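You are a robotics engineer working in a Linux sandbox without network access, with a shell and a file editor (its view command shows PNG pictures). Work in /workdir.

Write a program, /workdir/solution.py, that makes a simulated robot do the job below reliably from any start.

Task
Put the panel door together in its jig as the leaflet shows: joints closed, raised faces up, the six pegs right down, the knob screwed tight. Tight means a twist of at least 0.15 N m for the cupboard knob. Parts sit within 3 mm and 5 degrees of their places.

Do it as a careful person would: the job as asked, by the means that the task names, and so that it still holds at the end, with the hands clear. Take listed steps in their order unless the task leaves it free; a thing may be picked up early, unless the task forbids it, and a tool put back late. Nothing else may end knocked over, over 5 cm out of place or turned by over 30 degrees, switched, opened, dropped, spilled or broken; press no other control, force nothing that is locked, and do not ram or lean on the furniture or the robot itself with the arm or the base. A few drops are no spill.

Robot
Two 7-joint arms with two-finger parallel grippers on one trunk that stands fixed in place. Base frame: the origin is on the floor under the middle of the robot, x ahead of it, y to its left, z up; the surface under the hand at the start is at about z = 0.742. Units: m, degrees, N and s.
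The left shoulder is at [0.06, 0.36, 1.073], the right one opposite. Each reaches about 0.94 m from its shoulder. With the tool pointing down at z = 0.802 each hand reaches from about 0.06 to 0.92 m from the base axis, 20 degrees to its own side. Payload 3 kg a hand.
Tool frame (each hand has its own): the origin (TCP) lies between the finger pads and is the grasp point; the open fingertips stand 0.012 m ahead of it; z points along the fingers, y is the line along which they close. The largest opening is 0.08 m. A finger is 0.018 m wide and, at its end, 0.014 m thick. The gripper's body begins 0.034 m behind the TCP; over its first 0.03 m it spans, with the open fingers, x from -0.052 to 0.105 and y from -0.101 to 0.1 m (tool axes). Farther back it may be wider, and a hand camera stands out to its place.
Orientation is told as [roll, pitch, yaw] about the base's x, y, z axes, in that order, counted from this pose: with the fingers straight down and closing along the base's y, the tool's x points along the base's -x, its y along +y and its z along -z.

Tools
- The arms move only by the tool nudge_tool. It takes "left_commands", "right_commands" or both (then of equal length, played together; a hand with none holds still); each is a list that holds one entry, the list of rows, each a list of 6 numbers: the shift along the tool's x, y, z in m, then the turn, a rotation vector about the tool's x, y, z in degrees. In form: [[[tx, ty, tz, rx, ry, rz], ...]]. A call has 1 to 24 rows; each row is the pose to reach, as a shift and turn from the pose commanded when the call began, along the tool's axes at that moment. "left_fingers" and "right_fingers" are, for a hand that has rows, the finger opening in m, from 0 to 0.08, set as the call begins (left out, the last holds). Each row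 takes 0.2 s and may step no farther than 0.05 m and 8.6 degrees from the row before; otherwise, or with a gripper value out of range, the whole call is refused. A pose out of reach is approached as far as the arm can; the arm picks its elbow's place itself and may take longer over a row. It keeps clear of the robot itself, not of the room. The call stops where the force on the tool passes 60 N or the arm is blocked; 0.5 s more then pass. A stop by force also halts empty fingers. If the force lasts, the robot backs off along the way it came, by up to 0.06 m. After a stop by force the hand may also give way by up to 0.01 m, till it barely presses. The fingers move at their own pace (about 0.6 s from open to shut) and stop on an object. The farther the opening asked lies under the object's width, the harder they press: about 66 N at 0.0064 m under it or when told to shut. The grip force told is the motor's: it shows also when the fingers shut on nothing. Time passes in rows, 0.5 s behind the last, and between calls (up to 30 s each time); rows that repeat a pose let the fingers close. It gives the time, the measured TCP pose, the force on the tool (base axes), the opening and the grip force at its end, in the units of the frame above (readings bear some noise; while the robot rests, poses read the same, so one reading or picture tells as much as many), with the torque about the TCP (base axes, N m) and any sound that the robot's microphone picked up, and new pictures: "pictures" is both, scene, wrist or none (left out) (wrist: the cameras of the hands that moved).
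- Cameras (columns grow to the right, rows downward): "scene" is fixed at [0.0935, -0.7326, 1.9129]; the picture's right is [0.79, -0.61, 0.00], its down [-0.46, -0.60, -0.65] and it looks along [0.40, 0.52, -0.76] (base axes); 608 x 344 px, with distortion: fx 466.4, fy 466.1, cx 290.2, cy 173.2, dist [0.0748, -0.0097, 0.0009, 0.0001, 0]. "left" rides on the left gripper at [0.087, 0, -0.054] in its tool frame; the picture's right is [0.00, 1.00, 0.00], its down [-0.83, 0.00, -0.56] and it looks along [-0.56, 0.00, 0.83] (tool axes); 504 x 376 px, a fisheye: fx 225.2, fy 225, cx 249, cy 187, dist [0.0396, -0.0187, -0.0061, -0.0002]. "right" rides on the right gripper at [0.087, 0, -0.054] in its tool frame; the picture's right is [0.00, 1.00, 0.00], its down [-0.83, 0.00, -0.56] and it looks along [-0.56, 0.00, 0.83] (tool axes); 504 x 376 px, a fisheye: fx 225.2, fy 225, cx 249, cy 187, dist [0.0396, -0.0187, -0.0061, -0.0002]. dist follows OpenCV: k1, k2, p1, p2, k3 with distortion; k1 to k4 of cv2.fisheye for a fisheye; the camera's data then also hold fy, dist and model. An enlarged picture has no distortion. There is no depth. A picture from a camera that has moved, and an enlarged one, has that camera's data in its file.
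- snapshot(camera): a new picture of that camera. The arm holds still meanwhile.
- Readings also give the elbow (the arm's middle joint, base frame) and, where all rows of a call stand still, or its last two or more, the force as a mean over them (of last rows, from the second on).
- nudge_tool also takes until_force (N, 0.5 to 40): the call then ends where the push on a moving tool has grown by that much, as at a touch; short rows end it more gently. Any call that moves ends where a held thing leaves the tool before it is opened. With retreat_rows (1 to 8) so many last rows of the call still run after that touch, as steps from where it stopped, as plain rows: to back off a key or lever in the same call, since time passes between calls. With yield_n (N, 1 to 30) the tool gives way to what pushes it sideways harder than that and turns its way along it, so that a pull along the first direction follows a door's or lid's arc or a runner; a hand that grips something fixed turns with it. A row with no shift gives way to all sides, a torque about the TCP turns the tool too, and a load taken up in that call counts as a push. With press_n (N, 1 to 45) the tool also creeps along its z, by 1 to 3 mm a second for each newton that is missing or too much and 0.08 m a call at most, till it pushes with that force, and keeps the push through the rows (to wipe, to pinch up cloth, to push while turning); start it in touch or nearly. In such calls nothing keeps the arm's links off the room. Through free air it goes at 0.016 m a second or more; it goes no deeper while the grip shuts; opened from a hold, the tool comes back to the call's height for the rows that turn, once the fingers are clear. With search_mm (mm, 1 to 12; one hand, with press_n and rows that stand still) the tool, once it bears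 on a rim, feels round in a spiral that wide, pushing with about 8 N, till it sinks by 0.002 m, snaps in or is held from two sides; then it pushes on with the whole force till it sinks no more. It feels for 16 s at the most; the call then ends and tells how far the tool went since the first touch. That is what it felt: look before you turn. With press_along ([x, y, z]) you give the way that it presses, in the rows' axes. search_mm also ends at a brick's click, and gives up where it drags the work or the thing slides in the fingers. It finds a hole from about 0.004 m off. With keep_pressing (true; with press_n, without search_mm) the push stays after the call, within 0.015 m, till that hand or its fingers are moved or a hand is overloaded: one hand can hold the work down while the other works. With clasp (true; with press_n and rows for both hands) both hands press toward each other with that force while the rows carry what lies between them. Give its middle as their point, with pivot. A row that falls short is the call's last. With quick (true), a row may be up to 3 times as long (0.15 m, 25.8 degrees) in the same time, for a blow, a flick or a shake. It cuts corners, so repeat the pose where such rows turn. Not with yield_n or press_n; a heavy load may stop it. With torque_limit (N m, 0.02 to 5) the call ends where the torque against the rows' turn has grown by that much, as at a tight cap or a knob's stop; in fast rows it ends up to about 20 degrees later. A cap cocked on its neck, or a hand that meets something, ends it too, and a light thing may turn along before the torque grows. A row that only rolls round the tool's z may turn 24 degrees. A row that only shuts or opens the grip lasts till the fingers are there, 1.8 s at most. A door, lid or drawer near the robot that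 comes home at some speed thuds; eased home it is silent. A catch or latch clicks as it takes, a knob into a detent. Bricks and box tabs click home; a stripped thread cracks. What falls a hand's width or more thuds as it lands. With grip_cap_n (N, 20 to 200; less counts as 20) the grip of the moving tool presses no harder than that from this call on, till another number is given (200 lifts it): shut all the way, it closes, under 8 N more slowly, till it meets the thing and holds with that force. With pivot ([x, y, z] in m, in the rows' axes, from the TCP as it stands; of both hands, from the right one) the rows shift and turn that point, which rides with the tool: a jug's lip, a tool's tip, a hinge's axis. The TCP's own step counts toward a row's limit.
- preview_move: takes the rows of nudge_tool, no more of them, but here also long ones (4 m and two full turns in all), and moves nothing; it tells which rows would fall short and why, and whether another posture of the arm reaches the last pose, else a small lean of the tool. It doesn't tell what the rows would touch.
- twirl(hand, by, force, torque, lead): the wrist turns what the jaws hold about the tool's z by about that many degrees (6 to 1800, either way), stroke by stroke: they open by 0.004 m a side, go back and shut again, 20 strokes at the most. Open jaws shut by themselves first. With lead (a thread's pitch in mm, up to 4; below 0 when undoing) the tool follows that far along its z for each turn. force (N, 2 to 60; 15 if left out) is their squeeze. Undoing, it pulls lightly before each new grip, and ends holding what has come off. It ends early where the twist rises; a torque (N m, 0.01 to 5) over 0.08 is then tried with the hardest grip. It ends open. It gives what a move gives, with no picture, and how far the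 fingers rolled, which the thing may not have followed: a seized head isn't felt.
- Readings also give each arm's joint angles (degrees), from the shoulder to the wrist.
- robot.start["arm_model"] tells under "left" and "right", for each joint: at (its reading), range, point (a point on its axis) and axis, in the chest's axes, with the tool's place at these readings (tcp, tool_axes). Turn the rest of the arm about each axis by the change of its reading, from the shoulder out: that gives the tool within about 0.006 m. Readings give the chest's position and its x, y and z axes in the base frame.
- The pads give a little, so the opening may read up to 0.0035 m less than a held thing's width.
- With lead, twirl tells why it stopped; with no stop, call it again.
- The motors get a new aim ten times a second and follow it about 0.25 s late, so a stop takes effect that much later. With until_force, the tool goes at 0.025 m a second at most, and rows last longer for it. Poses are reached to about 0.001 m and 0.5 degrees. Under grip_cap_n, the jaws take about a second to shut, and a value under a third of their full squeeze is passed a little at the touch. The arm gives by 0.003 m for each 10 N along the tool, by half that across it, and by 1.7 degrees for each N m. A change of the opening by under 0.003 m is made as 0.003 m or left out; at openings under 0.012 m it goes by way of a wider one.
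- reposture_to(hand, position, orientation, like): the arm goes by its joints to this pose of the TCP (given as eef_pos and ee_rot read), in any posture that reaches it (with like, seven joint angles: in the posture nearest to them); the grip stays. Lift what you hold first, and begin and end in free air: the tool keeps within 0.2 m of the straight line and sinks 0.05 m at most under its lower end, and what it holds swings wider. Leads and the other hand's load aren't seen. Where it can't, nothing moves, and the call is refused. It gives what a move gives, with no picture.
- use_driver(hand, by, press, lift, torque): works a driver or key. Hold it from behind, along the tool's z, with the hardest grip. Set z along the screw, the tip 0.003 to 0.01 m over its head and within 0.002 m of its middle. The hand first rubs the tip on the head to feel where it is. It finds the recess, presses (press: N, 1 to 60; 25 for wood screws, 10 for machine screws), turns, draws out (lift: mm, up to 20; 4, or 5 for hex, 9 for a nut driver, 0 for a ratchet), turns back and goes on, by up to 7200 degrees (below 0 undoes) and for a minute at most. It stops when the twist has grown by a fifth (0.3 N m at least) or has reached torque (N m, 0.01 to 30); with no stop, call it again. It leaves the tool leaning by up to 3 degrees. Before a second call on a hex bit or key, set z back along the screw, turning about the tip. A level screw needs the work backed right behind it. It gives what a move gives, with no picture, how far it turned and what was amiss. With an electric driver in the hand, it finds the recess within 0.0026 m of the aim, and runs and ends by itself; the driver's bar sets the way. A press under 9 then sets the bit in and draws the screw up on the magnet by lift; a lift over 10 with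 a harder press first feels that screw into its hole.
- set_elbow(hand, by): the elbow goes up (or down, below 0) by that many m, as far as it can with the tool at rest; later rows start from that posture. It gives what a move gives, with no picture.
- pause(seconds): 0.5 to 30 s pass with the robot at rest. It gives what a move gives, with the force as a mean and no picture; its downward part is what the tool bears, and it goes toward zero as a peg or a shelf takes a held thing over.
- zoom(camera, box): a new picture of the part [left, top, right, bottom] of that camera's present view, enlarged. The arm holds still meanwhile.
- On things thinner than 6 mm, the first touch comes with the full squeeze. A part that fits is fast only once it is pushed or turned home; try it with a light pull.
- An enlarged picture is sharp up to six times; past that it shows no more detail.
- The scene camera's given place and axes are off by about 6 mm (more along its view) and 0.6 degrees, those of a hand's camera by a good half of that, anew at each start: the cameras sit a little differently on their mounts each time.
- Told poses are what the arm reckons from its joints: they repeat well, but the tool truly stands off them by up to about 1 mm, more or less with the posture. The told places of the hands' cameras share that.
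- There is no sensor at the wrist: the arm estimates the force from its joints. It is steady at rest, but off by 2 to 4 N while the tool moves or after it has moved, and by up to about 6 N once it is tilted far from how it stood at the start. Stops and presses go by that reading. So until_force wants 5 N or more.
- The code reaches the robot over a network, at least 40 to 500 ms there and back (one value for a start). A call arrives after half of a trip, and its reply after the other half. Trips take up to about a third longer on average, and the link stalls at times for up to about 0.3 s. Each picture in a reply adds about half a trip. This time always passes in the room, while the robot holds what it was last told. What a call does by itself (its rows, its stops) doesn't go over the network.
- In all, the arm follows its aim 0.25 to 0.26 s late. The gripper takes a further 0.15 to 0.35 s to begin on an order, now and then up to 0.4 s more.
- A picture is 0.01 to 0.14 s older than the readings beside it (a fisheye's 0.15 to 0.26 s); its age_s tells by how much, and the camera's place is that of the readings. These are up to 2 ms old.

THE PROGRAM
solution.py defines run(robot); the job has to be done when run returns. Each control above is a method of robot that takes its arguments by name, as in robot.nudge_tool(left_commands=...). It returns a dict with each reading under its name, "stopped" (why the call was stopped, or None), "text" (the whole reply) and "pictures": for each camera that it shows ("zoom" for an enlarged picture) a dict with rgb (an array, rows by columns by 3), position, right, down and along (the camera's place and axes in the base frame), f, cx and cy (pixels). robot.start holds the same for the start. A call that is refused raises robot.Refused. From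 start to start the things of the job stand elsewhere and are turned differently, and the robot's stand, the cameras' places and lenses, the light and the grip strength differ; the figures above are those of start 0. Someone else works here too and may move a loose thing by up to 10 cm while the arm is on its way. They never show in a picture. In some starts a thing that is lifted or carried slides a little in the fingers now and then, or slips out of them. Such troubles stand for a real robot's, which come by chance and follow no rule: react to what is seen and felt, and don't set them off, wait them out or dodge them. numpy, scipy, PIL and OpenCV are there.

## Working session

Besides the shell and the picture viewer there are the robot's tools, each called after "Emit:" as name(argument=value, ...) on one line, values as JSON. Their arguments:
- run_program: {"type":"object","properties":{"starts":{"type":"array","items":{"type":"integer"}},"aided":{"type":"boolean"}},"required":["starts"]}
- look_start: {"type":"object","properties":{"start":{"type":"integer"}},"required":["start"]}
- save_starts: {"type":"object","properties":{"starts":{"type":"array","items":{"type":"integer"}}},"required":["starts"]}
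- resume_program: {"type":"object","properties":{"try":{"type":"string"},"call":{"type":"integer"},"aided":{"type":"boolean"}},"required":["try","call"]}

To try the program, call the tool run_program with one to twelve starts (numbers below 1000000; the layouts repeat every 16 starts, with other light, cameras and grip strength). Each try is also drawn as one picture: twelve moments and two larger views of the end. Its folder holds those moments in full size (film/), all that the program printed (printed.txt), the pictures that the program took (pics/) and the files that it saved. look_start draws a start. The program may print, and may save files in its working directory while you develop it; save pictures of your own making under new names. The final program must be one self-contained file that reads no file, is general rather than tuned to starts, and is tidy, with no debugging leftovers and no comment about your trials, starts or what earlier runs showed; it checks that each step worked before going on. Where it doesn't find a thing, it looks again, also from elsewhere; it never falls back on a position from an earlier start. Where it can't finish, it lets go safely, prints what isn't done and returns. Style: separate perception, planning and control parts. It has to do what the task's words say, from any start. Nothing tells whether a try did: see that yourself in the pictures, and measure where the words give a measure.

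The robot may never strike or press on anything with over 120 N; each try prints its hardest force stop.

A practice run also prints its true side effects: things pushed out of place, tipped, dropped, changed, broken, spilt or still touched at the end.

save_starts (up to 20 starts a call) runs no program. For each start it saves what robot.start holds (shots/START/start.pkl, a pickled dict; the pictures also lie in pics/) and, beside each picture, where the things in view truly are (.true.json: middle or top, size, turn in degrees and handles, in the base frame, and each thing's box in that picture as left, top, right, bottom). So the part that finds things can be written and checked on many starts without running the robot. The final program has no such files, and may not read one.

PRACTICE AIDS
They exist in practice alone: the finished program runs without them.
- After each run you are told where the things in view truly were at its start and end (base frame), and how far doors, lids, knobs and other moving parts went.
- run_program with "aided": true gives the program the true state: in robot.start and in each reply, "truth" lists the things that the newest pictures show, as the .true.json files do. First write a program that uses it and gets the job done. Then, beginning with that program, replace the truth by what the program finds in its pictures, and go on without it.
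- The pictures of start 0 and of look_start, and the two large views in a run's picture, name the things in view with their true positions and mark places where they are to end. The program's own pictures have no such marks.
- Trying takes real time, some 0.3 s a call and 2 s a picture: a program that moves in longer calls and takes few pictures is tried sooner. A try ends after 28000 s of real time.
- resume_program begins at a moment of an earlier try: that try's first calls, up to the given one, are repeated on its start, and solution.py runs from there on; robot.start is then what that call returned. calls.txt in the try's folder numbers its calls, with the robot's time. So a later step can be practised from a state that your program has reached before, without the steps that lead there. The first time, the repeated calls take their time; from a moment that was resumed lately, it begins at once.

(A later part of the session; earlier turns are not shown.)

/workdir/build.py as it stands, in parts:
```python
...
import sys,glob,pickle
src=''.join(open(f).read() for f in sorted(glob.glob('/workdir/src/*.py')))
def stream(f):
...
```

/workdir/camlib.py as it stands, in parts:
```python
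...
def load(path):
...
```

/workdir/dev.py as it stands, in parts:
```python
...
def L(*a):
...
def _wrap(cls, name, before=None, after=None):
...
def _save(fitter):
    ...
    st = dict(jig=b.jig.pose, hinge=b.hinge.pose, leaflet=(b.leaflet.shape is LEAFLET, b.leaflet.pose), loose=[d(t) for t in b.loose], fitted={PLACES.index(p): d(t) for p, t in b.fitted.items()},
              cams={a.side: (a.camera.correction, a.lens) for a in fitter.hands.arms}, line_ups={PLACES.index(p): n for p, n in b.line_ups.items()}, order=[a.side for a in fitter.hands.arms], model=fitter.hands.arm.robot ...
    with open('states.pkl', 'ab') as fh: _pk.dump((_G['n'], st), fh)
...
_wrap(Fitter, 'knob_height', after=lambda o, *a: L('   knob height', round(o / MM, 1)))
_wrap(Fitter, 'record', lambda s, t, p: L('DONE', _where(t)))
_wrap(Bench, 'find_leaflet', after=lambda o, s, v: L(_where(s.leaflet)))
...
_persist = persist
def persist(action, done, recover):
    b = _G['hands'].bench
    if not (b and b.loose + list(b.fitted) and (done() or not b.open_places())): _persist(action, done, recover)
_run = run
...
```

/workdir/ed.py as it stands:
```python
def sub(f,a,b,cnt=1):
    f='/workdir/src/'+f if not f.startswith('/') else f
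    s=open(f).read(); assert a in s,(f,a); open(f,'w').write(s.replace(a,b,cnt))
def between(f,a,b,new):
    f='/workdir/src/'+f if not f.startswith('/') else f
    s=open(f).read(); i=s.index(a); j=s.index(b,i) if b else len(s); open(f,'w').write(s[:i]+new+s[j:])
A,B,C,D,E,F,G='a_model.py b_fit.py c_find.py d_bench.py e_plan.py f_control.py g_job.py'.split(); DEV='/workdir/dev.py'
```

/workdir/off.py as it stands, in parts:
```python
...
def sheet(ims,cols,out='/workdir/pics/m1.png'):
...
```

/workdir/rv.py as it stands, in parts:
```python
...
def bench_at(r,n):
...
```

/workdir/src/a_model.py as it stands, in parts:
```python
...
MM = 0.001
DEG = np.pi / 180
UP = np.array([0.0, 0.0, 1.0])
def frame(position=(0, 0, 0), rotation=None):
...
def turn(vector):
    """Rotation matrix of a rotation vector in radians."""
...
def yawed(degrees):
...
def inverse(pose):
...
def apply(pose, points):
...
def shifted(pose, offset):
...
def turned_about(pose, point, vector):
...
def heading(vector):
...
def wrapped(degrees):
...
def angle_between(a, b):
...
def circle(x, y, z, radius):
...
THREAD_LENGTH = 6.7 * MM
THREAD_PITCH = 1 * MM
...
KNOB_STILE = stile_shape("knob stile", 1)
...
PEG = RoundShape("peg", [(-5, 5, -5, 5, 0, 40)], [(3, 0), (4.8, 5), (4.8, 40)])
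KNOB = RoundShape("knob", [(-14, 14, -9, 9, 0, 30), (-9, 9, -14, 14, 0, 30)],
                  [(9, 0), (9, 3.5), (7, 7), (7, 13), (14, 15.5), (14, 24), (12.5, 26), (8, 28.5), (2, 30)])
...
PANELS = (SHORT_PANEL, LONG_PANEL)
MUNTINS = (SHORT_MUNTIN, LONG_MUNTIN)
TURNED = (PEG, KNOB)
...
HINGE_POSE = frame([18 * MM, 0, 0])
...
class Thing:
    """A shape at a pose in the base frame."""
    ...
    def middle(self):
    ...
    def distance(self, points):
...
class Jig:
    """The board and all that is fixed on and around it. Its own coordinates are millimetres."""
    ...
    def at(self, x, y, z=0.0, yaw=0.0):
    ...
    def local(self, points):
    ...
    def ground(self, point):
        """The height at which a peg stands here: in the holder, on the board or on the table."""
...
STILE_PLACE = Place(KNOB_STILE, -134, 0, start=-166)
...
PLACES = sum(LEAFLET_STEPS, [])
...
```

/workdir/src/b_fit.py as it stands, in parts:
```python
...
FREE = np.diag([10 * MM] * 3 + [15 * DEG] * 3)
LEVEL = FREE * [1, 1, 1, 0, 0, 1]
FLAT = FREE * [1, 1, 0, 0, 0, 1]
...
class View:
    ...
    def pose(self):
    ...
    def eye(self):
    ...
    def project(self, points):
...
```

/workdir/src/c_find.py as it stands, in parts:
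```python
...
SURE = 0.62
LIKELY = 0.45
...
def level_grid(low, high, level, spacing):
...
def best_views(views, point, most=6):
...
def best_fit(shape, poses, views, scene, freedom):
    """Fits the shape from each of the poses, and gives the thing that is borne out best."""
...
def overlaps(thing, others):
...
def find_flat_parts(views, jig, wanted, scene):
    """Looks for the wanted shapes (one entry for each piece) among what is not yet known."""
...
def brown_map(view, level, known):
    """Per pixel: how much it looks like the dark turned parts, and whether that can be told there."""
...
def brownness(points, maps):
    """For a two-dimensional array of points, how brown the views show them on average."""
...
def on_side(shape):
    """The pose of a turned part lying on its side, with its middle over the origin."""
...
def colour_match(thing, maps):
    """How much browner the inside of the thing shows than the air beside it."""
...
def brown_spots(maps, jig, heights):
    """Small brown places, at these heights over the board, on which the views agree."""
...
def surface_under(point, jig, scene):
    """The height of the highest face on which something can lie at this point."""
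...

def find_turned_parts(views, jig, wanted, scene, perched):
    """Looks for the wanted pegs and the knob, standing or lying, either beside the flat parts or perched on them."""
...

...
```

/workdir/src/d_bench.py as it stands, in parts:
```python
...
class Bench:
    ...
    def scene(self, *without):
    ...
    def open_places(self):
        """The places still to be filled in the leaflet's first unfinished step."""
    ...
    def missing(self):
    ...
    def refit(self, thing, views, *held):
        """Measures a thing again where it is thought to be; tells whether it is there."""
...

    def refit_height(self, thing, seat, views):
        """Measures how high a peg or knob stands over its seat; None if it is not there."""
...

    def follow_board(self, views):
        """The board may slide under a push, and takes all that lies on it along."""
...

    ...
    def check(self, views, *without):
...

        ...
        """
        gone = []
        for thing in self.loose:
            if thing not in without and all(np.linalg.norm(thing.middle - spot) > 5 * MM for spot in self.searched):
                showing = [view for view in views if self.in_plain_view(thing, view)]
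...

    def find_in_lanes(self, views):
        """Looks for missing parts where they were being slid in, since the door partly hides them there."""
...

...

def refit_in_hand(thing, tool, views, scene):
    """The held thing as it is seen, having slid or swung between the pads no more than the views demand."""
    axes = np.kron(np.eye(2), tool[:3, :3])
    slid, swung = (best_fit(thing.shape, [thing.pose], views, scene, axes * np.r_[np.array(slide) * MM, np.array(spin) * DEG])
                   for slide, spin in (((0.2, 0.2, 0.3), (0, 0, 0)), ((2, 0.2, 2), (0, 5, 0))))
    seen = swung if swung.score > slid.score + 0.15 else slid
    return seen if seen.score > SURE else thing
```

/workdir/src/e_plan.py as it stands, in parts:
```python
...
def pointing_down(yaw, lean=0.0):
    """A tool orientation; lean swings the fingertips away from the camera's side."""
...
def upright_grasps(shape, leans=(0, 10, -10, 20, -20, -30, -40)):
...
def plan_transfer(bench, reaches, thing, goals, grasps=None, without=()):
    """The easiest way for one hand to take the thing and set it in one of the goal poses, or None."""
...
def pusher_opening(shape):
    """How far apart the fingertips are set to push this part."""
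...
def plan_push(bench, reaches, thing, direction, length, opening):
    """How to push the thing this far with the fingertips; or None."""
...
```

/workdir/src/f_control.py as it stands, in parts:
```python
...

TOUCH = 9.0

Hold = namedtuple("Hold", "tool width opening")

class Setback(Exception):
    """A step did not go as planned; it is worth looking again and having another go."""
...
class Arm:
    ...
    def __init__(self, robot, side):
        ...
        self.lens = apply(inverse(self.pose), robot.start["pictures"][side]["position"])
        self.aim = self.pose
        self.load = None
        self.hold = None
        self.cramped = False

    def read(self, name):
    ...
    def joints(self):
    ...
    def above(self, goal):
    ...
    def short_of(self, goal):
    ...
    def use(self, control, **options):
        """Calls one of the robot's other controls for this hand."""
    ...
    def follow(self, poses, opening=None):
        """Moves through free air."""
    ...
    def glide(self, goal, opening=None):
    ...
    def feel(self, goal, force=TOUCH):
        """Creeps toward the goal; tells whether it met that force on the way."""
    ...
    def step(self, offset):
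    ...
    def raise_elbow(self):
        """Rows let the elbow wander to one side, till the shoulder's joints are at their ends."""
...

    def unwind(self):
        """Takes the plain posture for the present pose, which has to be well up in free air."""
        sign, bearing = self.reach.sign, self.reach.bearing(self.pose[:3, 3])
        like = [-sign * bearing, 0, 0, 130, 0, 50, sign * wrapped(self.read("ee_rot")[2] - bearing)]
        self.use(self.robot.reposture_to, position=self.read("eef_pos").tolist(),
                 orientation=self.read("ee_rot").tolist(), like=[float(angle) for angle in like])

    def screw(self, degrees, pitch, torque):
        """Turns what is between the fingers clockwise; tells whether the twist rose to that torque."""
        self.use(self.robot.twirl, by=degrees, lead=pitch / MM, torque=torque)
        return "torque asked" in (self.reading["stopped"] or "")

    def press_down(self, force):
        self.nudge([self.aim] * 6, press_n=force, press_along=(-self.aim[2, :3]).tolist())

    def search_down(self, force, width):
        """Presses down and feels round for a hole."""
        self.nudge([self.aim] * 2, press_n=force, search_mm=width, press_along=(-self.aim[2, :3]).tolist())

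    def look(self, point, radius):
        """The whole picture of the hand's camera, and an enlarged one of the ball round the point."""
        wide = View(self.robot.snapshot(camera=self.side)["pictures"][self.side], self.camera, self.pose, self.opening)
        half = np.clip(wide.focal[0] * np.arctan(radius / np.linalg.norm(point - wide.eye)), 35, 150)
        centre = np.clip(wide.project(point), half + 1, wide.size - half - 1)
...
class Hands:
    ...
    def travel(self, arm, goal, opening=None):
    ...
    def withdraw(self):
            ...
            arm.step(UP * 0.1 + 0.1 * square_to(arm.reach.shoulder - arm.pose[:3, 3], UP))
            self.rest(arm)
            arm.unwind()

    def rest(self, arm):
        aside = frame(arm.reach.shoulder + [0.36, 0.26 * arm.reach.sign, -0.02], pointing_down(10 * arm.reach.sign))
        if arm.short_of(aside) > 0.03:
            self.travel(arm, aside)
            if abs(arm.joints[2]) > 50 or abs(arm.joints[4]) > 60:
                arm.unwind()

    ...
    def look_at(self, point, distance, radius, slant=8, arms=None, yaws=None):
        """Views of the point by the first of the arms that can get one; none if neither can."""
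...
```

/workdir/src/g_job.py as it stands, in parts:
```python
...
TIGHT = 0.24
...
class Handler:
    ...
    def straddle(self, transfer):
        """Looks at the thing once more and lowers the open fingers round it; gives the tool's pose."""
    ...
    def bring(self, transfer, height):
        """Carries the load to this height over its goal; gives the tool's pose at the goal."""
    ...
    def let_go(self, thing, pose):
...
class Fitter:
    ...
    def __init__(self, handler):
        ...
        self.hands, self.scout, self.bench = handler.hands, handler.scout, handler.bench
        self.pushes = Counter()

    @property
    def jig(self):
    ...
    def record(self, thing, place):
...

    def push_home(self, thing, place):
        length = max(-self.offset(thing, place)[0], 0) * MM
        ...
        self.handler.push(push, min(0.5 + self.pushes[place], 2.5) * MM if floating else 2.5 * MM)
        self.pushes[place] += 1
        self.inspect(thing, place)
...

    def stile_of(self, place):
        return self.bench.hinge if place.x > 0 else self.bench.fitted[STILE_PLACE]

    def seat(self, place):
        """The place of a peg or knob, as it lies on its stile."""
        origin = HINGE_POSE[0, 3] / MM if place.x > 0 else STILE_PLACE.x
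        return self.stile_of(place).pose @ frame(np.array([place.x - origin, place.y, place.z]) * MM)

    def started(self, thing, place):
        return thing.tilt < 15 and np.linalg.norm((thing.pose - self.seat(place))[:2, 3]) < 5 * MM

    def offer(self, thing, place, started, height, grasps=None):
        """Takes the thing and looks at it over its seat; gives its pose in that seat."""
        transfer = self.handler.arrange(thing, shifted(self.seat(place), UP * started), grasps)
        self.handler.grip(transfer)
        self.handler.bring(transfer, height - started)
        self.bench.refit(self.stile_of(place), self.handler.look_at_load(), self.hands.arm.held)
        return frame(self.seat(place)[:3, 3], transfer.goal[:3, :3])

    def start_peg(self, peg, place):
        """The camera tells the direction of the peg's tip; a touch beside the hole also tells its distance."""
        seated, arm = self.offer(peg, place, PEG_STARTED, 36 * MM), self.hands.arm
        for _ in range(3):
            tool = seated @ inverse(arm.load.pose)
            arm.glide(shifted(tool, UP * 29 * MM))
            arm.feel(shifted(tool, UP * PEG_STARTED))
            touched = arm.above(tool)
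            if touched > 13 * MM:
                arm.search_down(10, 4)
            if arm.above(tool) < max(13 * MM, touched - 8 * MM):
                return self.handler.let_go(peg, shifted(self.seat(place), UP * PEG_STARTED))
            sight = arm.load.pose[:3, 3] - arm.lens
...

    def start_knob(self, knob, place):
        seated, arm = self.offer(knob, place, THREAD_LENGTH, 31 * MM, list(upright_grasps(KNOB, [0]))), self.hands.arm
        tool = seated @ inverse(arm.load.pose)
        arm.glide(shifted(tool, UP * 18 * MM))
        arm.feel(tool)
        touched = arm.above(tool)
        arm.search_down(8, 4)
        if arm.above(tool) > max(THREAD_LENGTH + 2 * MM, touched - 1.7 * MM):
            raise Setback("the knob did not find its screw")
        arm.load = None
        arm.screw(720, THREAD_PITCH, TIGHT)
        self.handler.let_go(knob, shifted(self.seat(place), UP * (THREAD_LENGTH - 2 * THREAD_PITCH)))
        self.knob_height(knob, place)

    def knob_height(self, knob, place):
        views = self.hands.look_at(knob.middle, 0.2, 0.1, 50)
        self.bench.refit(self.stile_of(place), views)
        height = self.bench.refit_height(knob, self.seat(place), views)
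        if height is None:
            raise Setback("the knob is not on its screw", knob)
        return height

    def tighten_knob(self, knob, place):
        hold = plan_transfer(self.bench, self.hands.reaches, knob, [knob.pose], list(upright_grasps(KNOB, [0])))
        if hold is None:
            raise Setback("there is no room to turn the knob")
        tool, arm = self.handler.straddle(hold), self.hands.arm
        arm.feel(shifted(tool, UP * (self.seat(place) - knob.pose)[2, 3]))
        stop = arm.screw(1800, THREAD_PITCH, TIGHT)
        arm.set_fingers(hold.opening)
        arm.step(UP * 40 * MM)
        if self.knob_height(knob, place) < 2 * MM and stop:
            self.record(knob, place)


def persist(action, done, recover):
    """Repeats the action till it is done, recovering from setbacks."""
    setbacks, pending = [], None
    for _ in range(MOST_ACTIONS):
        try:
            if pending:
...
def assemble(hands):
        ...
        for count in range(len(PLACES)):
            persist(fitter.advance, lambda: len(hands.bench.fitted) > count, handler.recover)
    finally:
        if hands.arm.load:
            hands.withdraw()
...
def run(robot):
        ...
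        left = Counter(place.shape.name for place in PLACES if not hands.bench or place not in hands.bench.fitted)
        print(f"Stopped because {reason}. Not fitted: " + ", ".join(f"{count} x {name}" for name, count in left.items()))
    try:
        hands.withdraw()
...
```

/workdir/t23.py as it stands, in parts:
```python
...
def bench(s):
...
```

View /workdir/pics/m1.png

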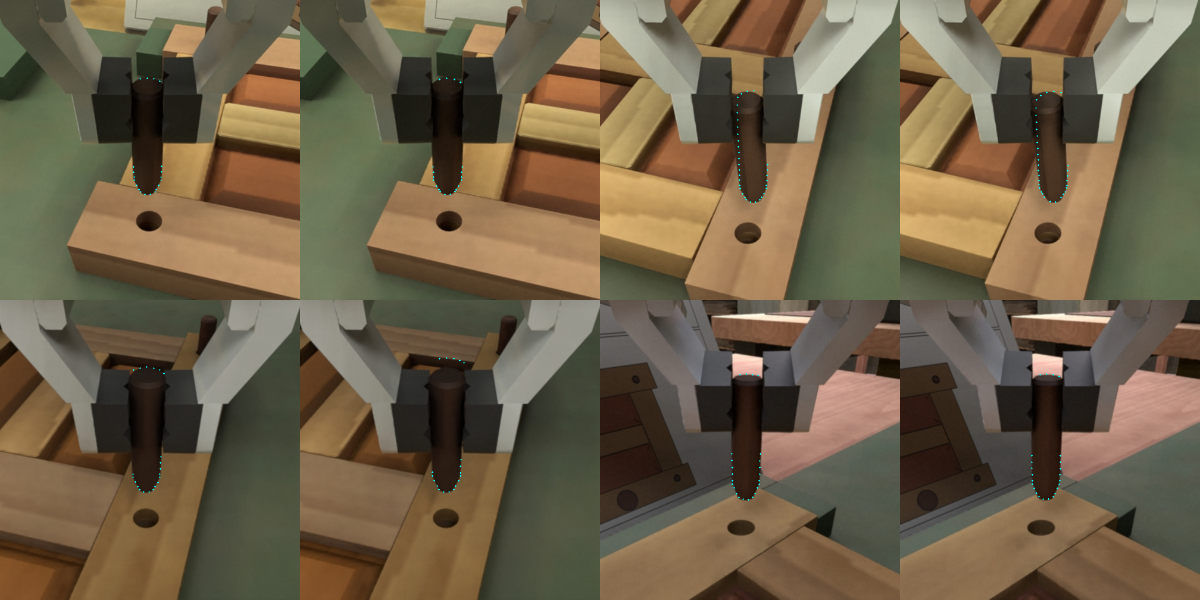

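```bash
cd /workdir && cp -r src src_v3 && cat > e1.py <<'E'
exec(open('ed.py').read())
# ---- perception
between(C,'def find_turned_parts(',None,'''def turned_fits(shape, spot, surface, jig, maps, views, scene, freedom):
    """The peg or knob as it may stand or lie at this spot, scored by its outline and its colour."""
    near = {view: maps[view] for view in best_views(maps, spot, 4)}
    foot = frame([*spot[:2], jig.ground(spot)]) if shape is PEG else surface
    upright = [shifted(foot, np.array([x, y, 0]) * MM) for x in (-5, 0, 5) for y in (-5, 0, 5)]
    lying = [surface @ frame(rotation=yawed(yaw)) @ frame([slide * MM, 0, 0]) @ on_side(shape)
             for yaw in range(0, 360, 20) for slide in (-12, -6, 0, 6, 12)]
    for poses, count in ((upright, 1), (lying, 4)):
        matches = [colour_match(Thing(shape, pose), near) for pose in poses]
        if max(matches) > 0.35:
            thing = best_fit(shape, [poses[index] for index in np.argsort(matches)[-count:]], views, scene, freedom)
            thing.score = np.sqrt(thing.score * max(colour_match(thing, near), 0))
            yield thing


def find_turned_parts(views, jig, wanted, scene):
    """Looks for the wanted pegs and the knob, first beside the flat parts and then perched on them.

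    Among the flat parts shadows look much like pegs, so a find counts for less there.
    """
    wanted, found, doubtful = list(wanted), [], []

    def claim(floor):
        for thing in sorted(doubtful, key=lambda thing: -thing.score):
            if thing.score > floor and thing.shape in wanted and not overlaps(thing, found):
                wanted.remove(thing.shape)
                found.append(thing)

    for perched in (False, True):
        known = [thing for thing in scene + found if thing.shape in TURNED or len(thing.shape.samples) and not perched]
        maps = {view: brown_map(view, jig.level, known) for view in views if view.fisheye and wanted}
        for spot in brown_spots(maps, jig, (25, 42) if perched else (31, 19, 6, -6)):
            surface = frame([*spot[:2], surface_under(spot, jig, scene if perched else jig.fixtures)])
            if all(thing.distance(spot[None])[0] > 8 * MM for thing in found) and spot[2] < surface[2, 3] + 45 * MM:
                for shape in dict.fromkeys(wanted):
                    for thing in turned_fits(shape, spot, surface, jig, maps, views, scene, LEVEL if perched else FLAT):
                        thing.score -= 0.1 * perched
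                        doubtful.append(thing)
                claim(SURE)
    claim(LIKELY)
    return found


''')
between(D,'    def refit_height(','    def follow_board(','''    def stile_of(self, place):
        return self.hinge if place.x > 0 else self.fitted[STILE_PLACE]

    def seat(self, place):
        """The place of a peg or knob, as it lies on its stile."""
        origin = HINGE_POSE[0, 3] / MM if place.x > 0 else STILE_PLACE.x
        return self.stile_of(place).pose @ frame(np.array([place.x - origin, place.y, place.z]) * MM)

    def refit_height(self, thing, place, views):
        """Measures how high a peg or knob stands over its seat; None if it is not there."""
        starts = [shifted(self.seat(place), UP * height * MM) for height in (0, 4, 8)]
        seen = best_fit(thing.shape, starts, views, self.scene(thing), FREE * [0.01, 0.01, 1, 0, 0, 0])
        if seen.score < LIKELY:
            return None
        thing.pose = seen.pose
        return (seen.pose - self.seat(place))[2, 3]

    def follow_door(self, views):
        """Once it is pegged the door slides as a whole; tells whether both its stiles were made out."""
        stile = self.fitted[STILE_PLACE]
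        starts = [stile.pose @ frame([x * MM, y * MM, 0]) for x in (0, -7, 7) for y in (0, -7, 7)]
        seen = best_fit(KNOB_STILE, starts, views, self.scene(stile), FLAT)
        if seen.score < LIKELY:
            return False
        door = Jig(seen.pose @ frame([-STILE_PLACE.x * MM, 0, 0]))
        self.hinge.pose = door.pose @ HINGE_POSE
        for place, thing in self.fitted.items():
            thing.pose = door.at(place.x, place.y, place.z, place.yaw)
        return self.refit(stile, views) and self.refit(self.hinge, views)

''')
between(D,'    def find_in_lanes(','        for thing in self.loose:\n            self.find_groove','''    def poses_half_way(self, place):
        """The poses in which a part may have been left on its way into this place."""
        if place.shape not in TURNED:
            return [self.jig.at(x, place.y, yaw=place.yaw) for x in range(place.x, place.start, -9)]
        upright = [shifted(self.seat(place), UP * height * MM) for height in (0, 6, 13)]
        return upright + [upright[-1] @ frame(rotation=yawed(yaw) @ turn([0, lean * DEG, 0]))
                          for yaw in range(0, 360, 30) for lean in (16, 33)]

    def find_half_way(self, views):
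        """Looks for missing parts where they were being put in, since the door partly hides them there."""
        for place in self.open_places():
            if self.tries[place] and place.shape in self.missing():
                freedom = FREE if place.shape in TURNED else FLAT
                thing = best_fit(place.shape, self.poses_half_way(place), views, self.scene(), freedom)
                if thing.score > SURE and not overlaps(thing, self.loose):
                    thing.sides_known = True
                    self.loose.append(thing)

    def find_missing(self, views):
        self.find_half_way(views)
        self.loose += find_flat_parts(views, self.jig, [s for s in self.missing() if s not in TURNED], self.scene())
        self.loose += find_turned_parts(views, self.jig, [s for s in self.missing() if s in TURNED], self.scene())
''')
between(D,'def refit_in_hand(',None,'''def refit_in_hand(thing, tool, views, scene):
    """The held thing as it is seen. One camera cannot tell its distance, so it is taken to have slid downward."""
    level = frame(rotation=yawed(heading(tool[:3, 1]) - 90))[:3, :3]
    freedom = np.kron(np.eye(2), level) * [0.1 * MM, 0.2 * MM, MM, DEG, 0, 0]
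    seen = best_fit(thing.shape, [shifted(thing.pose, -UP * slide * MM) for slide in (0, 4, 8, -4)], views, scene, freedom)
    return seen if seen.score > SURE else thing


''')
sub(D,'level = frame(rotation=yawed(heading(tool[:3, 1]) - 90))[:3, :3]\n    freedom = np.kron(np.eye(2), level) *','freedom = np.kron(np.eye(2), yawed(heading(tool[:3, 1]) - 90)) *')
import glob,re
for f in glob.glob('src/*.py')+['dev.py','sim.py']:
    s=open(f).read(); s=s.replace('.line_ups','.tries')
    if f.endswith('g_job.py'): s=s.replace('self.seat(','self.bench.seat(').replace('self.stile_of(','self.bench.stile_of(')
    open(f,'w').write(s)
# ---- control
between(F,'    def unwind(self):','    def press_down(','''    def unwind(self):
        """Goes aside by the joints, into the plain posture; the hand has to be well up in free air."""
        sign, bearing = self.reach.sign, self.reach.bearing(self.aside[:3, 3])
        like = [-sign * bearing, 0, 0, 130, 0, 50, RESTING_YAW - sign * bearing]
        self.use(self.robot.reposture_to, position=self.aside[:3, 3].tolist(), orientation=[0, 0, sign * RESTING_YAW],
                 like=[float(angle) for angle in like])

    def screw(self, pitch, torque):
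        """Gives what is between the fingers a clockwise turn, and takes the opened hand back the way it came.

        Tells whether the twist rose to that torque.
        """
        start, wrist = self.aim, self.joints[6]
        self.use(self.robot.twirl, by=360, lead=pitch / MM, torque=torque)
        tight = "torque asked" in (self.reading["stopped"] or "")
        rolled = (self.joints[6] - wrist) * self.reach.sign
        rolled += wrapped(heading(self.aim[:3, 1]) - heading(start[:3, 1]) - rolled)
        angles = np.linspace(rolled, 0, int(abs(rolled) / 7) + 2)
        self.follow([turned_about(start, start[:3, 3], UP * angle * DEG) for angle in angles], self.opening + 6 * MM)
        self.raise_elbow()
        return tight

''')
sub(F,'TOUCH = 9.0\n','TOUCH = 9.0\nRESTING_YAW = 10\n')
sub(F,'        self.aim = self.pose\n        self.load = None\n','''        self.aside = frame(self.reach.shoulder + [0.36, 0.26 * self.reach.sign, -0.02], pointing_down(RESTING_YAW * self.reach.sign))
        self.aim = self.pose
        self.load = None
''')
between(F,'            self.rest(arm)\n            arm.unwind()','            if abs(arm.joints[2]) > 50','''            arm.unwind()

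    def rest(self, arm):
        if arm.short_of(arm.aside) > 0.03:
            self.travel(arm, arm.aside)
''')
# ---- job
between(G,'    def stile_of(self, place):','    def started(','')
sub(G,'return thing.tilt < 15 and np','return thing.tilt < 9 and np')
sub(G,'''            if touched > 13 * MM:
                arm.search_down(10, 4)
''','''            if touched > 28 * MM:
                break
            if touched > 13 * MM:
                arm.search_down(10, 4)
''')
between(G,'    def start_knob(','def persist(','''    def start_knob(self, knob, place):
        """Sets the knob on its screw and gives it two turns. One that has caught sinks, or drags the door."""
        seated, arm = self.offer(knob, place, THREAD_LENGTH, 31 * MM, list(upright_grasps(KNOB, [0]))), self.hands.arm
        tool = seated @ inverse(arm.load.pose)
        arm.glide(shifted(tool, UP * 18 * MM))
        arm.feel(tool)
        if arm.above(tool) > THREAD_LENGTH + 1.7 * MM:
            touched = arm.pose
            arm.search_down(8, 4)
            if arm.above(touched) > -1.7 * MM and arm.short_of(touched) < 5.5 * MM:
                raise Setback("the knob did not find its screw")
            arm.feel(shifted(tool, UP * arm.above(tool)), 2 * TOUCH)
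        elif arm.above(tool) < 2.5 * MM:
            raise Setback("the knob came down beside its screw")
        arm.load = None
        self.turn_knob(arm.aim, 2)
        self.handler.let_go(knob, shifted(self.bench.seat(place), UP * (THREAD_LENGTH - 2 * THREAD_PITCH)))
        self.knob_height(knob, place)

    def turn_knob(self, tool, turns):
        """Tells whether the knob came tight within so many turns."""
        for _ in range(turns):
            self.hands.arm.feel(tool)
            if self.hands.arm.screw(THREAD_PITCH, TIGHT):
                return True
        return False

    def knob_height(self, knob, place):
        views = self.hands.look_at(knob.middle, 0.2, 0.1, 50)
        self.bench.follow_door(views)
        height = self.bench.refit_height(knob, place, views)
        if height is None:
            raise Setback("the knob is not on its screw", knob)
        return height

    def tighten_knob(self, knob, place):
        hold = plan_transfer(self.bench, self.hands.reaches, knob, [knob.pose], list(upright_grasps(KNOB, [0])))
        if hold is None:
            raise Setback("there is no room to turn the knob")
        tool = self.handler.straddle(hold)
        tight = self.turn_knob(shifted(tool, UP * ((self.bench.seat(place) - knob.pose)[2, 3] + MM)), 9)
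        self.hands.arm.step(UP * 40 * MM)
        if self.knob_height(knob, place) > 2 * MM or not tight:
            raise Setback("the knob does not come down tight")
        self.record(knob, place)

    # ---------------------------------------------------------------- the whole door

    def measure_door(self):
        """How far the door has come away from the fence, and how far its knob stile is racked to the left."""
        if not self.bench.follow_door(self.hands.look_at(self.jig.at(-58, 0)[:3, 3], 0.29, 0.2)):
            raise Setback("the door cannot be made out")
        hinge, stile = self.bench.hinge, self.bench.fitted[STILE_PLACE]
        return -self.jig.local(hinge.cloud)[:, 0].min() * MM, apply(inverse(hinge.pose), stile.pose[:3, 3])[1]

    def square_up(self):
        """Pegs and knob shift and rack the door a little: pushes it square and back against the fence."""
        stile = self.bench.fitted[STILE_PLACE]
        gap, rack = self.measure_door()
        if abs(rack) > 0.9 * MM:
            self.push(stile, -np.sign(rack) * self.jig.leftward, abs(rack), 0.0, 0.0)
        self.push(stile, self.jig.inward, max(gap, 0), pusher_opening(KNOB_STILE), 3.5 * MM)
        gap, rack = self.measure_door()
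        self.square = max(gap, abs(rack)) < 1.6 * MM
        if not self.square:
            raise Setback("the door does not sit square in its jig")


''')
between(G,'    def push_home(self, thing, place):','        self.pushes[place] += 1','''    def push(self, thing, direction, length, opening, overrun):
        push = plan_push(self.bench, self.hands.reaches, thing, direction, length, opening)
        if push is None:
            raise Setback(f"there is no room to push the {thing.shape.name}", thing)
        self.handler.push(push, overrun)

    def push_home(self, thing, place):
        length = max(-self.offset(thing, place)[0], 0) * MM
        overrun = min(0.5 + self.pushes[place], 2.5) * MM if thing.shape in PANELS + MUNTINS else 2.5 * MM
        self.push(thing, self.jig.inward, length, pusher_opening(thing.shape), overrun)
''')
sub(G,'        self.pushes = Counter()\n','        self.pushes = Counter()\n        self.square = False\n')
sub(G,'''        self.handler.bring(transfer, height - started)
''','''        self.handler.bring(transfer, height - started)
        self.bench.tries[place] += 1
''')
sub(G,'''len(hands.bench.fitted) > count, handler.recover)
''','''len(hands.bench.fitted) > count, handler.recover)
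        persist(fitter.square_up, lambda: fitter.square, handler.recover)
''')
sub(G,'''        print(f"Stopped because {reason}. Not fitted: " + ", ".join(f"{count} x {name}" for name, count in left.items()))
''','''        print(f"Stopped because {reason}. Parts not fitted:", ", ".join(f"{n} x {name}" for name, n in left.items()) or "none")
''')
sub(DEV,"(done() or not b.open_places()))","(done() or not b.open_places() and action.__name__ != 'square_up'))")
sub(DEV,"_wrap(Fitter, 'record',","_wrap(Fitter, 'measure_door', after=lambda o, *a: L('DOOR gap, rack', np.array(o) / MM))\n_wrap(Fitter, 'record',")
E
python e1.py; grep -n "CERTAIN" src/*.py | cut -c1-120; sed -n '/^class Fitter/,/def advance/p' src/g_job.py | head -5; cat > t34.py <<'E'
exec(open('rv.py').read())
r='017_start59'
def w(t,j): return f"{t.shape.name}@{j.local(t.middle)} tilt {t.tilt:.0f} s{t.score:.2f}"
b=bench_at(r,516); b.loose=[t for t in b.loose if abs(b.jig.local(t.middle)[1]+130)>10]; b.tries[PLACES[10]]=1; print(PLACES[10][1:],len(b.missing()))
t0=time.time(); n=len(b.loose); b.find_missing(list(views(r,521,535).values())); print([w(t,b.jig) for t in b.loose[n:]],time.time()-t0)
lean=b.loose[-1]; tr=plan_transfer(b,RS,lean,[shifted(b.seat(PLACES[10]),UP*8*MM)]); print(tr and (tr.reach.side,tr.opening,angle_between((lean.pose@tr.grasp.pose)[:3,2],-UP),angle_between((tr.goal@tr.grasp.pose)[:3,2],-UP)))
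_tf=turned_fits
def turned_fits(*a):
    for t in _tf(*a):
        if t.score>0.45: print('    cand',w(t,b.jig))
        yield t
for lo,hi in ((1063,1100),(1100,1138),(920,934),(1263,1277)):
    b=bench_at(r,1046); b.loose=[t for t in b.loose if t.shape is KNOB]; b.tries[PLACES[15]]=1
    t0=time.time(); b.find_missing(list(views(r,lo,hi).values())); print(lo,[w(t,b.jig) for t in b.loose[1:]],time.time()-t0)
E
python t34.py
```

```text
src/c_find.py:6:CERTAIN = 0.72
class Fitter:
    """Puts the door together, one place at a time, going by what is known of the bench."""

    def __init__(self, handler):
        self.handler = handler
(16, -130, 0, 0, None) 1
['peg@[  12.44 -124.42   29.47] tilt 25 s0.93'] 1.1887626647949219
('right', np.float64(0.024), np.float64(25.071526080868942), np.float64(0.0))
1063 ['peg@[-130.4   133.04    1.71] tilt 8 s0.96'] 1.1287615299224854
1100 ['peg@[-133.69  125.86    2.88] tilt 17 s0.97'] 1.1552412509918213
920 ['peg@[-129.71  147.09    3.83] tilt 29 s0.72'] 0.3995552062988281
    cand peg@[-148.67  -59.94    1.89] tilt 90 s0.69
    cand peg@[-148.74  -52.42    2.  ] tilt 90 s0.73
1263 ['peg@[-148.74  -52.42    2.  ] tilt 90 s0.63'] 8.582355737686157
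```

```bash
cd /workdir && grep -n "^def overlaps" -A8 src/c_find.py; cat > e1.py <<'E'
exec(open('ed.py').read())
sub(D,'''                if thing.score > SURE and not overlaps(thing, self.loose):
                    thing.sides_known''','''                if thing.score > SURE and thing.pose[2, 3] > self.jig.level - 3 * MM and not overlaps(thing, self.loose):
                    thing.sides_known''')
sub(C,'''            yield thing


def find_turned''','''            if all(other.distance(thing.middle[None])[0] > 2 * MM for other in scene if other not in jig.fixtures):
                yield thing


def find_turned''')
sub(C,'CERTAIN = 0.72\n','')
E
python e1.py; sed -i 's/t.score>0.45/t.score>0.35/' t34.py; python t34.py; cat > t33.py <<'E'
exec(open('rv.py').read())
V=views('017_start59',1063,1138); b=bench_at('017_start59',1046); p=np.array([0.735,-0.038,0.771]); print(b.jig.local(p))
vs=best_views(list(V.values()),p,4); ims=[]
for v in vs:
    u=v.project(p).astype(int); im=np.pad(v.rgb.clip(0,255).astype(np.uint8),((60,60),(60,60),(0,0)))[u[1]:u[1]+120,u[0]:u[0]+120]
    ims.append(cv2.resize(im,(300,300),interpolation=cv2.INTER_CUBIC)[::-1,::-1])
sheet(ims,4)
E
python t33.py
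```

```text
140:def overlaps(thing, others):
141-    return any((other.distance(thing.cloud) < -2 * MM).mean() > 0.02 or other.distance(thing.middle[None])[0] < 2 * MM
142-               or thing.distance(other.middle[None])[0] < 0 for other in others)
143-
144-
145-def find_plain_parts(views, level, shapes):
146-    """All flat-lying parts of these shapes, where the board's level is known only roughly."""
147-    hints = distinct(hint for view in views if view.fisheye for hint in outline_hints(view, level + 15 * MM, shapes))
148-    found = []
(16, -130, 0, 0, None) 1
['peg@[  12.44 -124.42   29.47] tilt 25 s0.93'] 1.1897015571594238
('right', np.float64(0.024), np.float64(25.071526080868942), np.float64(0.0))
    cand peg@[  57.64 -194.43   20.  ] tilt 0 s0.36
    cand peg@[  60.98 -180.12    4.8 ] tilt 90 s0.41
    cand peg@[  59.81 -187.92    4.8 ] tilt 90 s0.40
    cand peg@[-287.4  -218.75    8.  ] tilt 0 s0.35
    cand peg@[-288.68 -219.97   -7.2 ] tilt 90 s0.37
    cand peg@[-288.83 -236.84   -7.2 ] tilt 90 s0.36
    cand peg@[ -3.72 -97.16  15.19] tilt 90 s0.51
    cand peg@[-110.87   63.84   21.88] tilt 90 s0.53
    cand peg@[-4.34 62.44 18.24] tilt 90 s0.60
    cand peg@[-4.18 92.91 17.92] tilt 90 s0.59
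    cand peg@[-110.71  -12.52   15.31] tilt 0 s0.36
    cand peg@[-111.63  -21.4    19.9 ] tilt 90 s0.53
    cand peg@[-76.71 -19.98  17.24] tilt 90 s0.58
    cand peg@[ -39.51 -105.89   16.19] tilt 0 s0.39
    cand peg@[-40.46 -88.87  15.89] tilt 90 s0.51
    cand peg@[ -2.42 -19.32  13.96] tilt 90 s0.43
    cand peg@[-40.02 -13.77  15.02] tilt 0 s0.43
    cand peg@[-39.65 -26.32  14.97] tilt 90 s0.51
    cand peg@[-76.25  52.44  19.99] tilt 90 s0.39
    cand peg@[-75.62 108.45  18.66] tilt 0 s0.35
    cand peg@[-76.    93.15  19.73] tilt 90 s0.51
    cand peg@[-111.36 -105.92   14.54] tilt 0 s0.36
    cand peg@[-111.72  -88.77   16.56] tilt 90 s0.54
    cand peg@[ -78.25 -105.07   31.79] tilt 0 s0.35
    cand peg@[ -96.56 -105.04   20.75] tilt 90 s0.60
    cand peg@[-27.21 107.98  18.32] tilt 90 s0.41
    cand peg@[ -4.71 -50.3   16.35] tilt 90 s0.56
    cand peg@[-110.87   63.84   21.89] tilt 90 s0.53
1063 ['peg@[ -96.56 -105.04   20.75] tilt 90 s0.50'] 44.50951266288757
    cand peg@[-285.64  180.69    8.  ] tilt 0 s0.38
    cand peg@[-286.09   48.77    8.  ] tilt 0 s0.36
    cand peg@[-286.44 -129.72    8.  ] tilt 0 s0.40
    cand peg@[-286.78 -142.51   -7.2 ] tilt 90 s0.40
    cand peg@[-286.57 -164.33    8.  ] tilt 0 s0.42
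    cand peg@[-286.94 -163.8    -7.2 ] tilt 90 s0.40
    cand peg@[-286.54 -280.01    8.  ] tilt 0 s0.36
    cand peg@[-286.49 -267.35    8.  ] tilt 0 s0.35
    cand peg@[-286.49 -150.09    8.  ] tilt 0 s0.41
    cand peg@[-286.94 -163.85   -7.2 ] tilt 90 s0.40
    cand peg@[-283.37  325.51    8.  ] tilt 0 s0.36
    cand peg@[-283.4  309.8    8. ] tilt 0 s0.39
    cand peg@[-286.55 -300.37    8.  ] tilt 0 s0.37
    cand peg@[-286.26 -105.21    8.  ] tilt 0 s0.39
    cand peg@[-286.35 -111.57   -7.2 ] tilt 90 s0.37
    cand peg@[-286.22  -93.06    8.  ] tilt 0 s0.39
    cand peg@[-286.02  -98.44   -7.2 ] tilt 90 s0.37
    cand peg@[-286.46 -119.18    8.  ] tilt 0 s0.38
    cand peg@[-286.68 -125.26   -7.2 ] tilt 90 s0.41
    cand peg@[-286.5 -230.     8. ] tilt 0 s0.35
    cand peg@[-283.41  318.44    8.  ] tilt 0 s0.38
    cand peg@[-285.92  101.22    8.  ] tilt 0 s0.36
    cand peg@[-286.07  -69.4     8.  ] tilt 0 s0.39
    cand peg@[-286.29 -108.94    8.  ] tilt 0 s0.40
    cand peg@[-286.42 -117.68   -7.2 ] tilt 90 s0.39
    cand peg@[ -5.54 -89.06  18.52] tilt 90 s0.59
    cand peg@[-4.02 62.91 16.57] tilt 90 s0.57
    cand peg@[-3.8  93.05 16.51] tilt 90 s0.54
    cand peg@[-111.44   63.65   19.31] tilt 90 s0.53
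    cand peg@[-76.67 -19.97  17.36] tilt 90 s0.53
    cand peg@[-40.24 -89.38  20.01] tilt 90 s0.54
    cand peg@[-77.81  46.94  17.28] tilt 0 s0.38
    cand peg@[-91.94  48.12  22.21] tilt 90 s0.56
    cand peg@[ -77.15 -102.4    16.72] tilt 0 s0.51
    cand peg@[ -96.85 -104.68   19.16] tilt 90 s0.60
    cand peg@[-111.57   -8.83   16.51] tilt 0 s0.43
    cand peg@[-111.31  -19.68   16.45] tilt 90 s0.44
    cand peg@[ -3.66 -20.19  14.45] tilt 90 s0.53
    cand peg@[-23.94 108.45  19.57] tilt 90 s0.51
    cand peg@[-111.97 -101.71   20.4 ] tilt 0 s0.48
    cand peg@[ -96.83 -104.71   19.31] tilt 90 s0.62
    cand peg@[-75.56  93.48  16.45] tilt 90 s0.43
    cand peg@[-40.94 -11.34  23.04] tilt 0 s0.36
    cand peg@[-39.41 -22.48  14.25] tilt 90 s0.52
    cand peg@[-285.54  184.65    1.86] tilt 0 s0.39
    cand peg@[-76.8  -63.93  15.65] tilt 0 s0.41
    cand peg@[-76.65 -46.84  16.98] tilt 90 s0.55
    cand peg@[-76.8  -49.26  16.34] tilt 0 s0.47
    cand peg@[-76.65 -47.14  16.98] tilt 90 s0.56
    cand peg@[  -3.23 -107.77   23.71] tilt 90 s0.59
    cand peg@[-109.85   99.43   16.91] tilt 0 s0.36
    cand peg@[-111.19   87.9    18.94] tilt 90 s0.47
    cand peg@[-40.21 -89.39  20.01] tilt 90 s0.54
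    cand peg@[-111.63  -83.89   16.19] tilt 90 s0.50
    cand peg@[-111.45   63.65   19.33] tilt 90 s0.53
1100 ['peg@[ -96.83 -104.71   19.31] tilt 90 s0.52'] 39.29697108268738
    cand peg@[-29.14 273.28  20.8 ] tilt 90 s0.59
    cand peg@[ 53.91 -10.29  21.8 ] tilt 90 s0.39
    cand peg@[  59.37 -201.      4.8 ] tilt 90 s0.39
    cand peg@[-30.51 262.16  22.  ] tilt 0 s0.48
    cand peg@[-29.14 273.29  20.8 ] tilt 90 s0.59
    cand peg@[-30.5  262.22  22.  ] tilt 0 s0.48
    cand peg@[-29.13 273.29  20.8 ] tilt 90 s0.59
    cand peg@[-111.41  -13.95   31.51] tilt 0 s0.49
    cand peg@[-110.7   -20.48   18.75] tilt 90 s0.51
    cand peg@[ -39.26 -104.68   18.7 ] tilt 0 s0.50
    cand peg@[-40.04 -89.5   16.93] tilt 90 s0.56
    cand peg@[-4.19 93.66 17.71] tilt 90 s0.63
    cand peg@[-110.68   62.39   14.9 ] tilt 0 s0.56
    cand peg@[-110.64   65.43   21.54] tilt 90 s0.62
    cand peg@[ -1.4  -19.42  14.37] tilt 90 s0.47
    cand peg@[-112.18 -100.4    18.9 ] tilt 0 s0.51
    cand peg@[-111.93  -88.68   19.71] tilt 90 s0.52
    cand peg@[ -21.56 -104.68   18.98] tilt 90 s0.61
    cand peg@[-4.39 60.88 17.68] tilt 90 s0.63
    cand peg@[-110.36   89.07   21.58] tilt 90 s0.57
    cand peg@[-75.27 110.58  -1.04] tilt 0 s0.49
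    cand peg@[-74.61  94.1   15.34] tilt 90 s0.54
    cand peg@[-39.1  -19.48  15.72] tilt 90 s0.51
    cand peg@[-38.04  56.83  17.89] tilt 90 s0.49
    cand peg@[ -5.21 -46.22  17.48] tilt 90 s0.59
    cand peg@[-111.8   -83.4    19.95] tilt 90 s0.50
    cand peg@[-111.67  -41.52   32.14] tilt 0 s0.47
    cand peg@[-111.41  -54.     20.12] tilt 90 s0.49
    cand peg@[-74.8   67.8   15.98] tilt 90 s0.49
    cand peg@[ 61.71 -26.76   6.86] tilt 90 s0.36
    cand peg@[-39.79 -64.58  16.77] tilt 90 s0.55
    cand peg@[-39.6  -42.89  16.87] tilt 90 s0.56
    cand peg@[ -92.06 -104.4    19.39] tilt 90 s0.53
    cand peg@[73.04 16.66 -8.27] tilt 90 s0.47
    cand peg@[-110.87   59.51   20.53] tilt 90 s0.55
    cand peg@[-111.54  -32.31   24.25] tilt 0 s0.59
    cand peg@[-111.43  -37.69   19.54] tilt 90 s0.51
    cand peg@[-110.4    86.06   16.17] tilt 0 s0.61
    cand peg@[-110.73   65.59   21.24] tilt 90 s0.60
    cand peg@[-38.39  55.59  20.17] tilt 90 s0.46
    cand peg@[-4.39 59.56 17.69] tilt 90 s0.62
    cand peg@[-75.72 -19.9   17.34] tilt 90 s0.50
    cand peg@[-39.66 -27.87  17.2 ] tilt 0 s0.38
    cand peg@[-39.39 -25.3   16.38] tilt 90 s0.57
920 ['peg@[-29.13 273.29  20.8 ] tilt 90 s0.59'] 27.20596694946289
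    cand peg@[-285.92 -117.72   -7.2 ] tilt 90 s0.36
    cand peg@[-287.73  175.55   -7.2 ] tilt 90 s0.39
    cand peg@[-287.65  167.42   -7.2 ] tilt 90 s0.37
    cand peg@[-286.66 -195.08   -7.2 ] tilt 90 s0.37
1263 [] 12.887162923812866
[  -0.68 -116.97   24.08]
```

View /workdir/pics/m1.png

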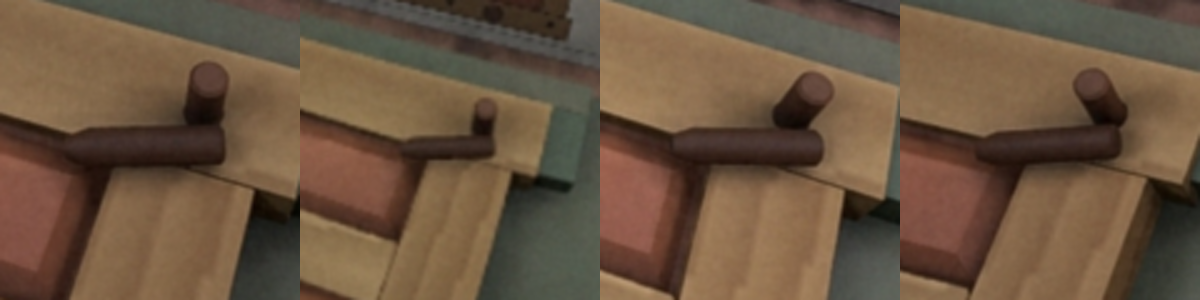

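```bash
cd /workdir && grep -n "^def peaks" -A8 src/c_find.py; cat > t33.py <<'E'
exec(open('rv.py').read())
V=list(views('017_start59',1063,1100).values()); b=bench_at('017_start59',1046); p=np.array([0.735,-0.038,0.771]); jig=b.jig
b.loose=[t for t in b.loose if t.shape is KNOB]; scene=b.scene()
known=[t for t in scene if t.shape in TURNED]
maps={v:brown_map(v,jig.level,known) for v in V if v.fisheye}
pts=apply(jig.pose,level_grid((-0.17,-0.18),(0.07,0.18),25*MM,1*MM))
br=brownness(pts,maps); im=cv2.cvtColor((br*255).clip(0,255).astype(np.uint8),cv2.COLOR_GRAY2RGB); im=cv2.resize(im,None,fx=2,fy=2)
for s in brown_spots(maps,jig,(25,42)):
    d=np.linalg.norm((pts-s)[...,:2],axis=-1); i,j=np.unravel_index(d.argmin(),d.shape)
    if d.min()<0.003: cv2.circle(im,(2*int(j),2*int(i)),4,(255,0,0),1)
poses=[jig.at(-0.7,-117,20,yaw)@on_side(PEG) for yaw in range(0,360,20)]
t=best_fit(PEG,poses,V,scene,LEVEL); near={v:maps[v] for v in best_views(maps,p,4)}
print(jig.local(t.middle),t.score,colour_match(t,near))
v=list(near)[0]; sheet([im,cv2.cvtColor((maps[v][...,0]*255).astype(np.uint8),cv2.COLOR_GRAY2RGB)[::-1,::-1]],2)
E
python t33.py
```

```text
29:def peaks(score, floor, most):
30-    rows, columns = np.nonzero((score > floor) & (score == cv2.dilate(score, np.ones((7, 7)))))
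31-    return sorted(zip(rows, columns), key=lambda cell: -score[cell])[:most]
32-
33-
34-def best_views(views, point, most=6):
35-    showing = [view for view in views if view.shows(point[None])[0]]
36-    return sorted(showing, key=lambda view: np.linalg.norm(view.eye - point) * view.focal[0] ** -0.15)[:most]
37-
[  -0.78 -116.36   24.4 ] 0.6736187759694423 0.7860036
```

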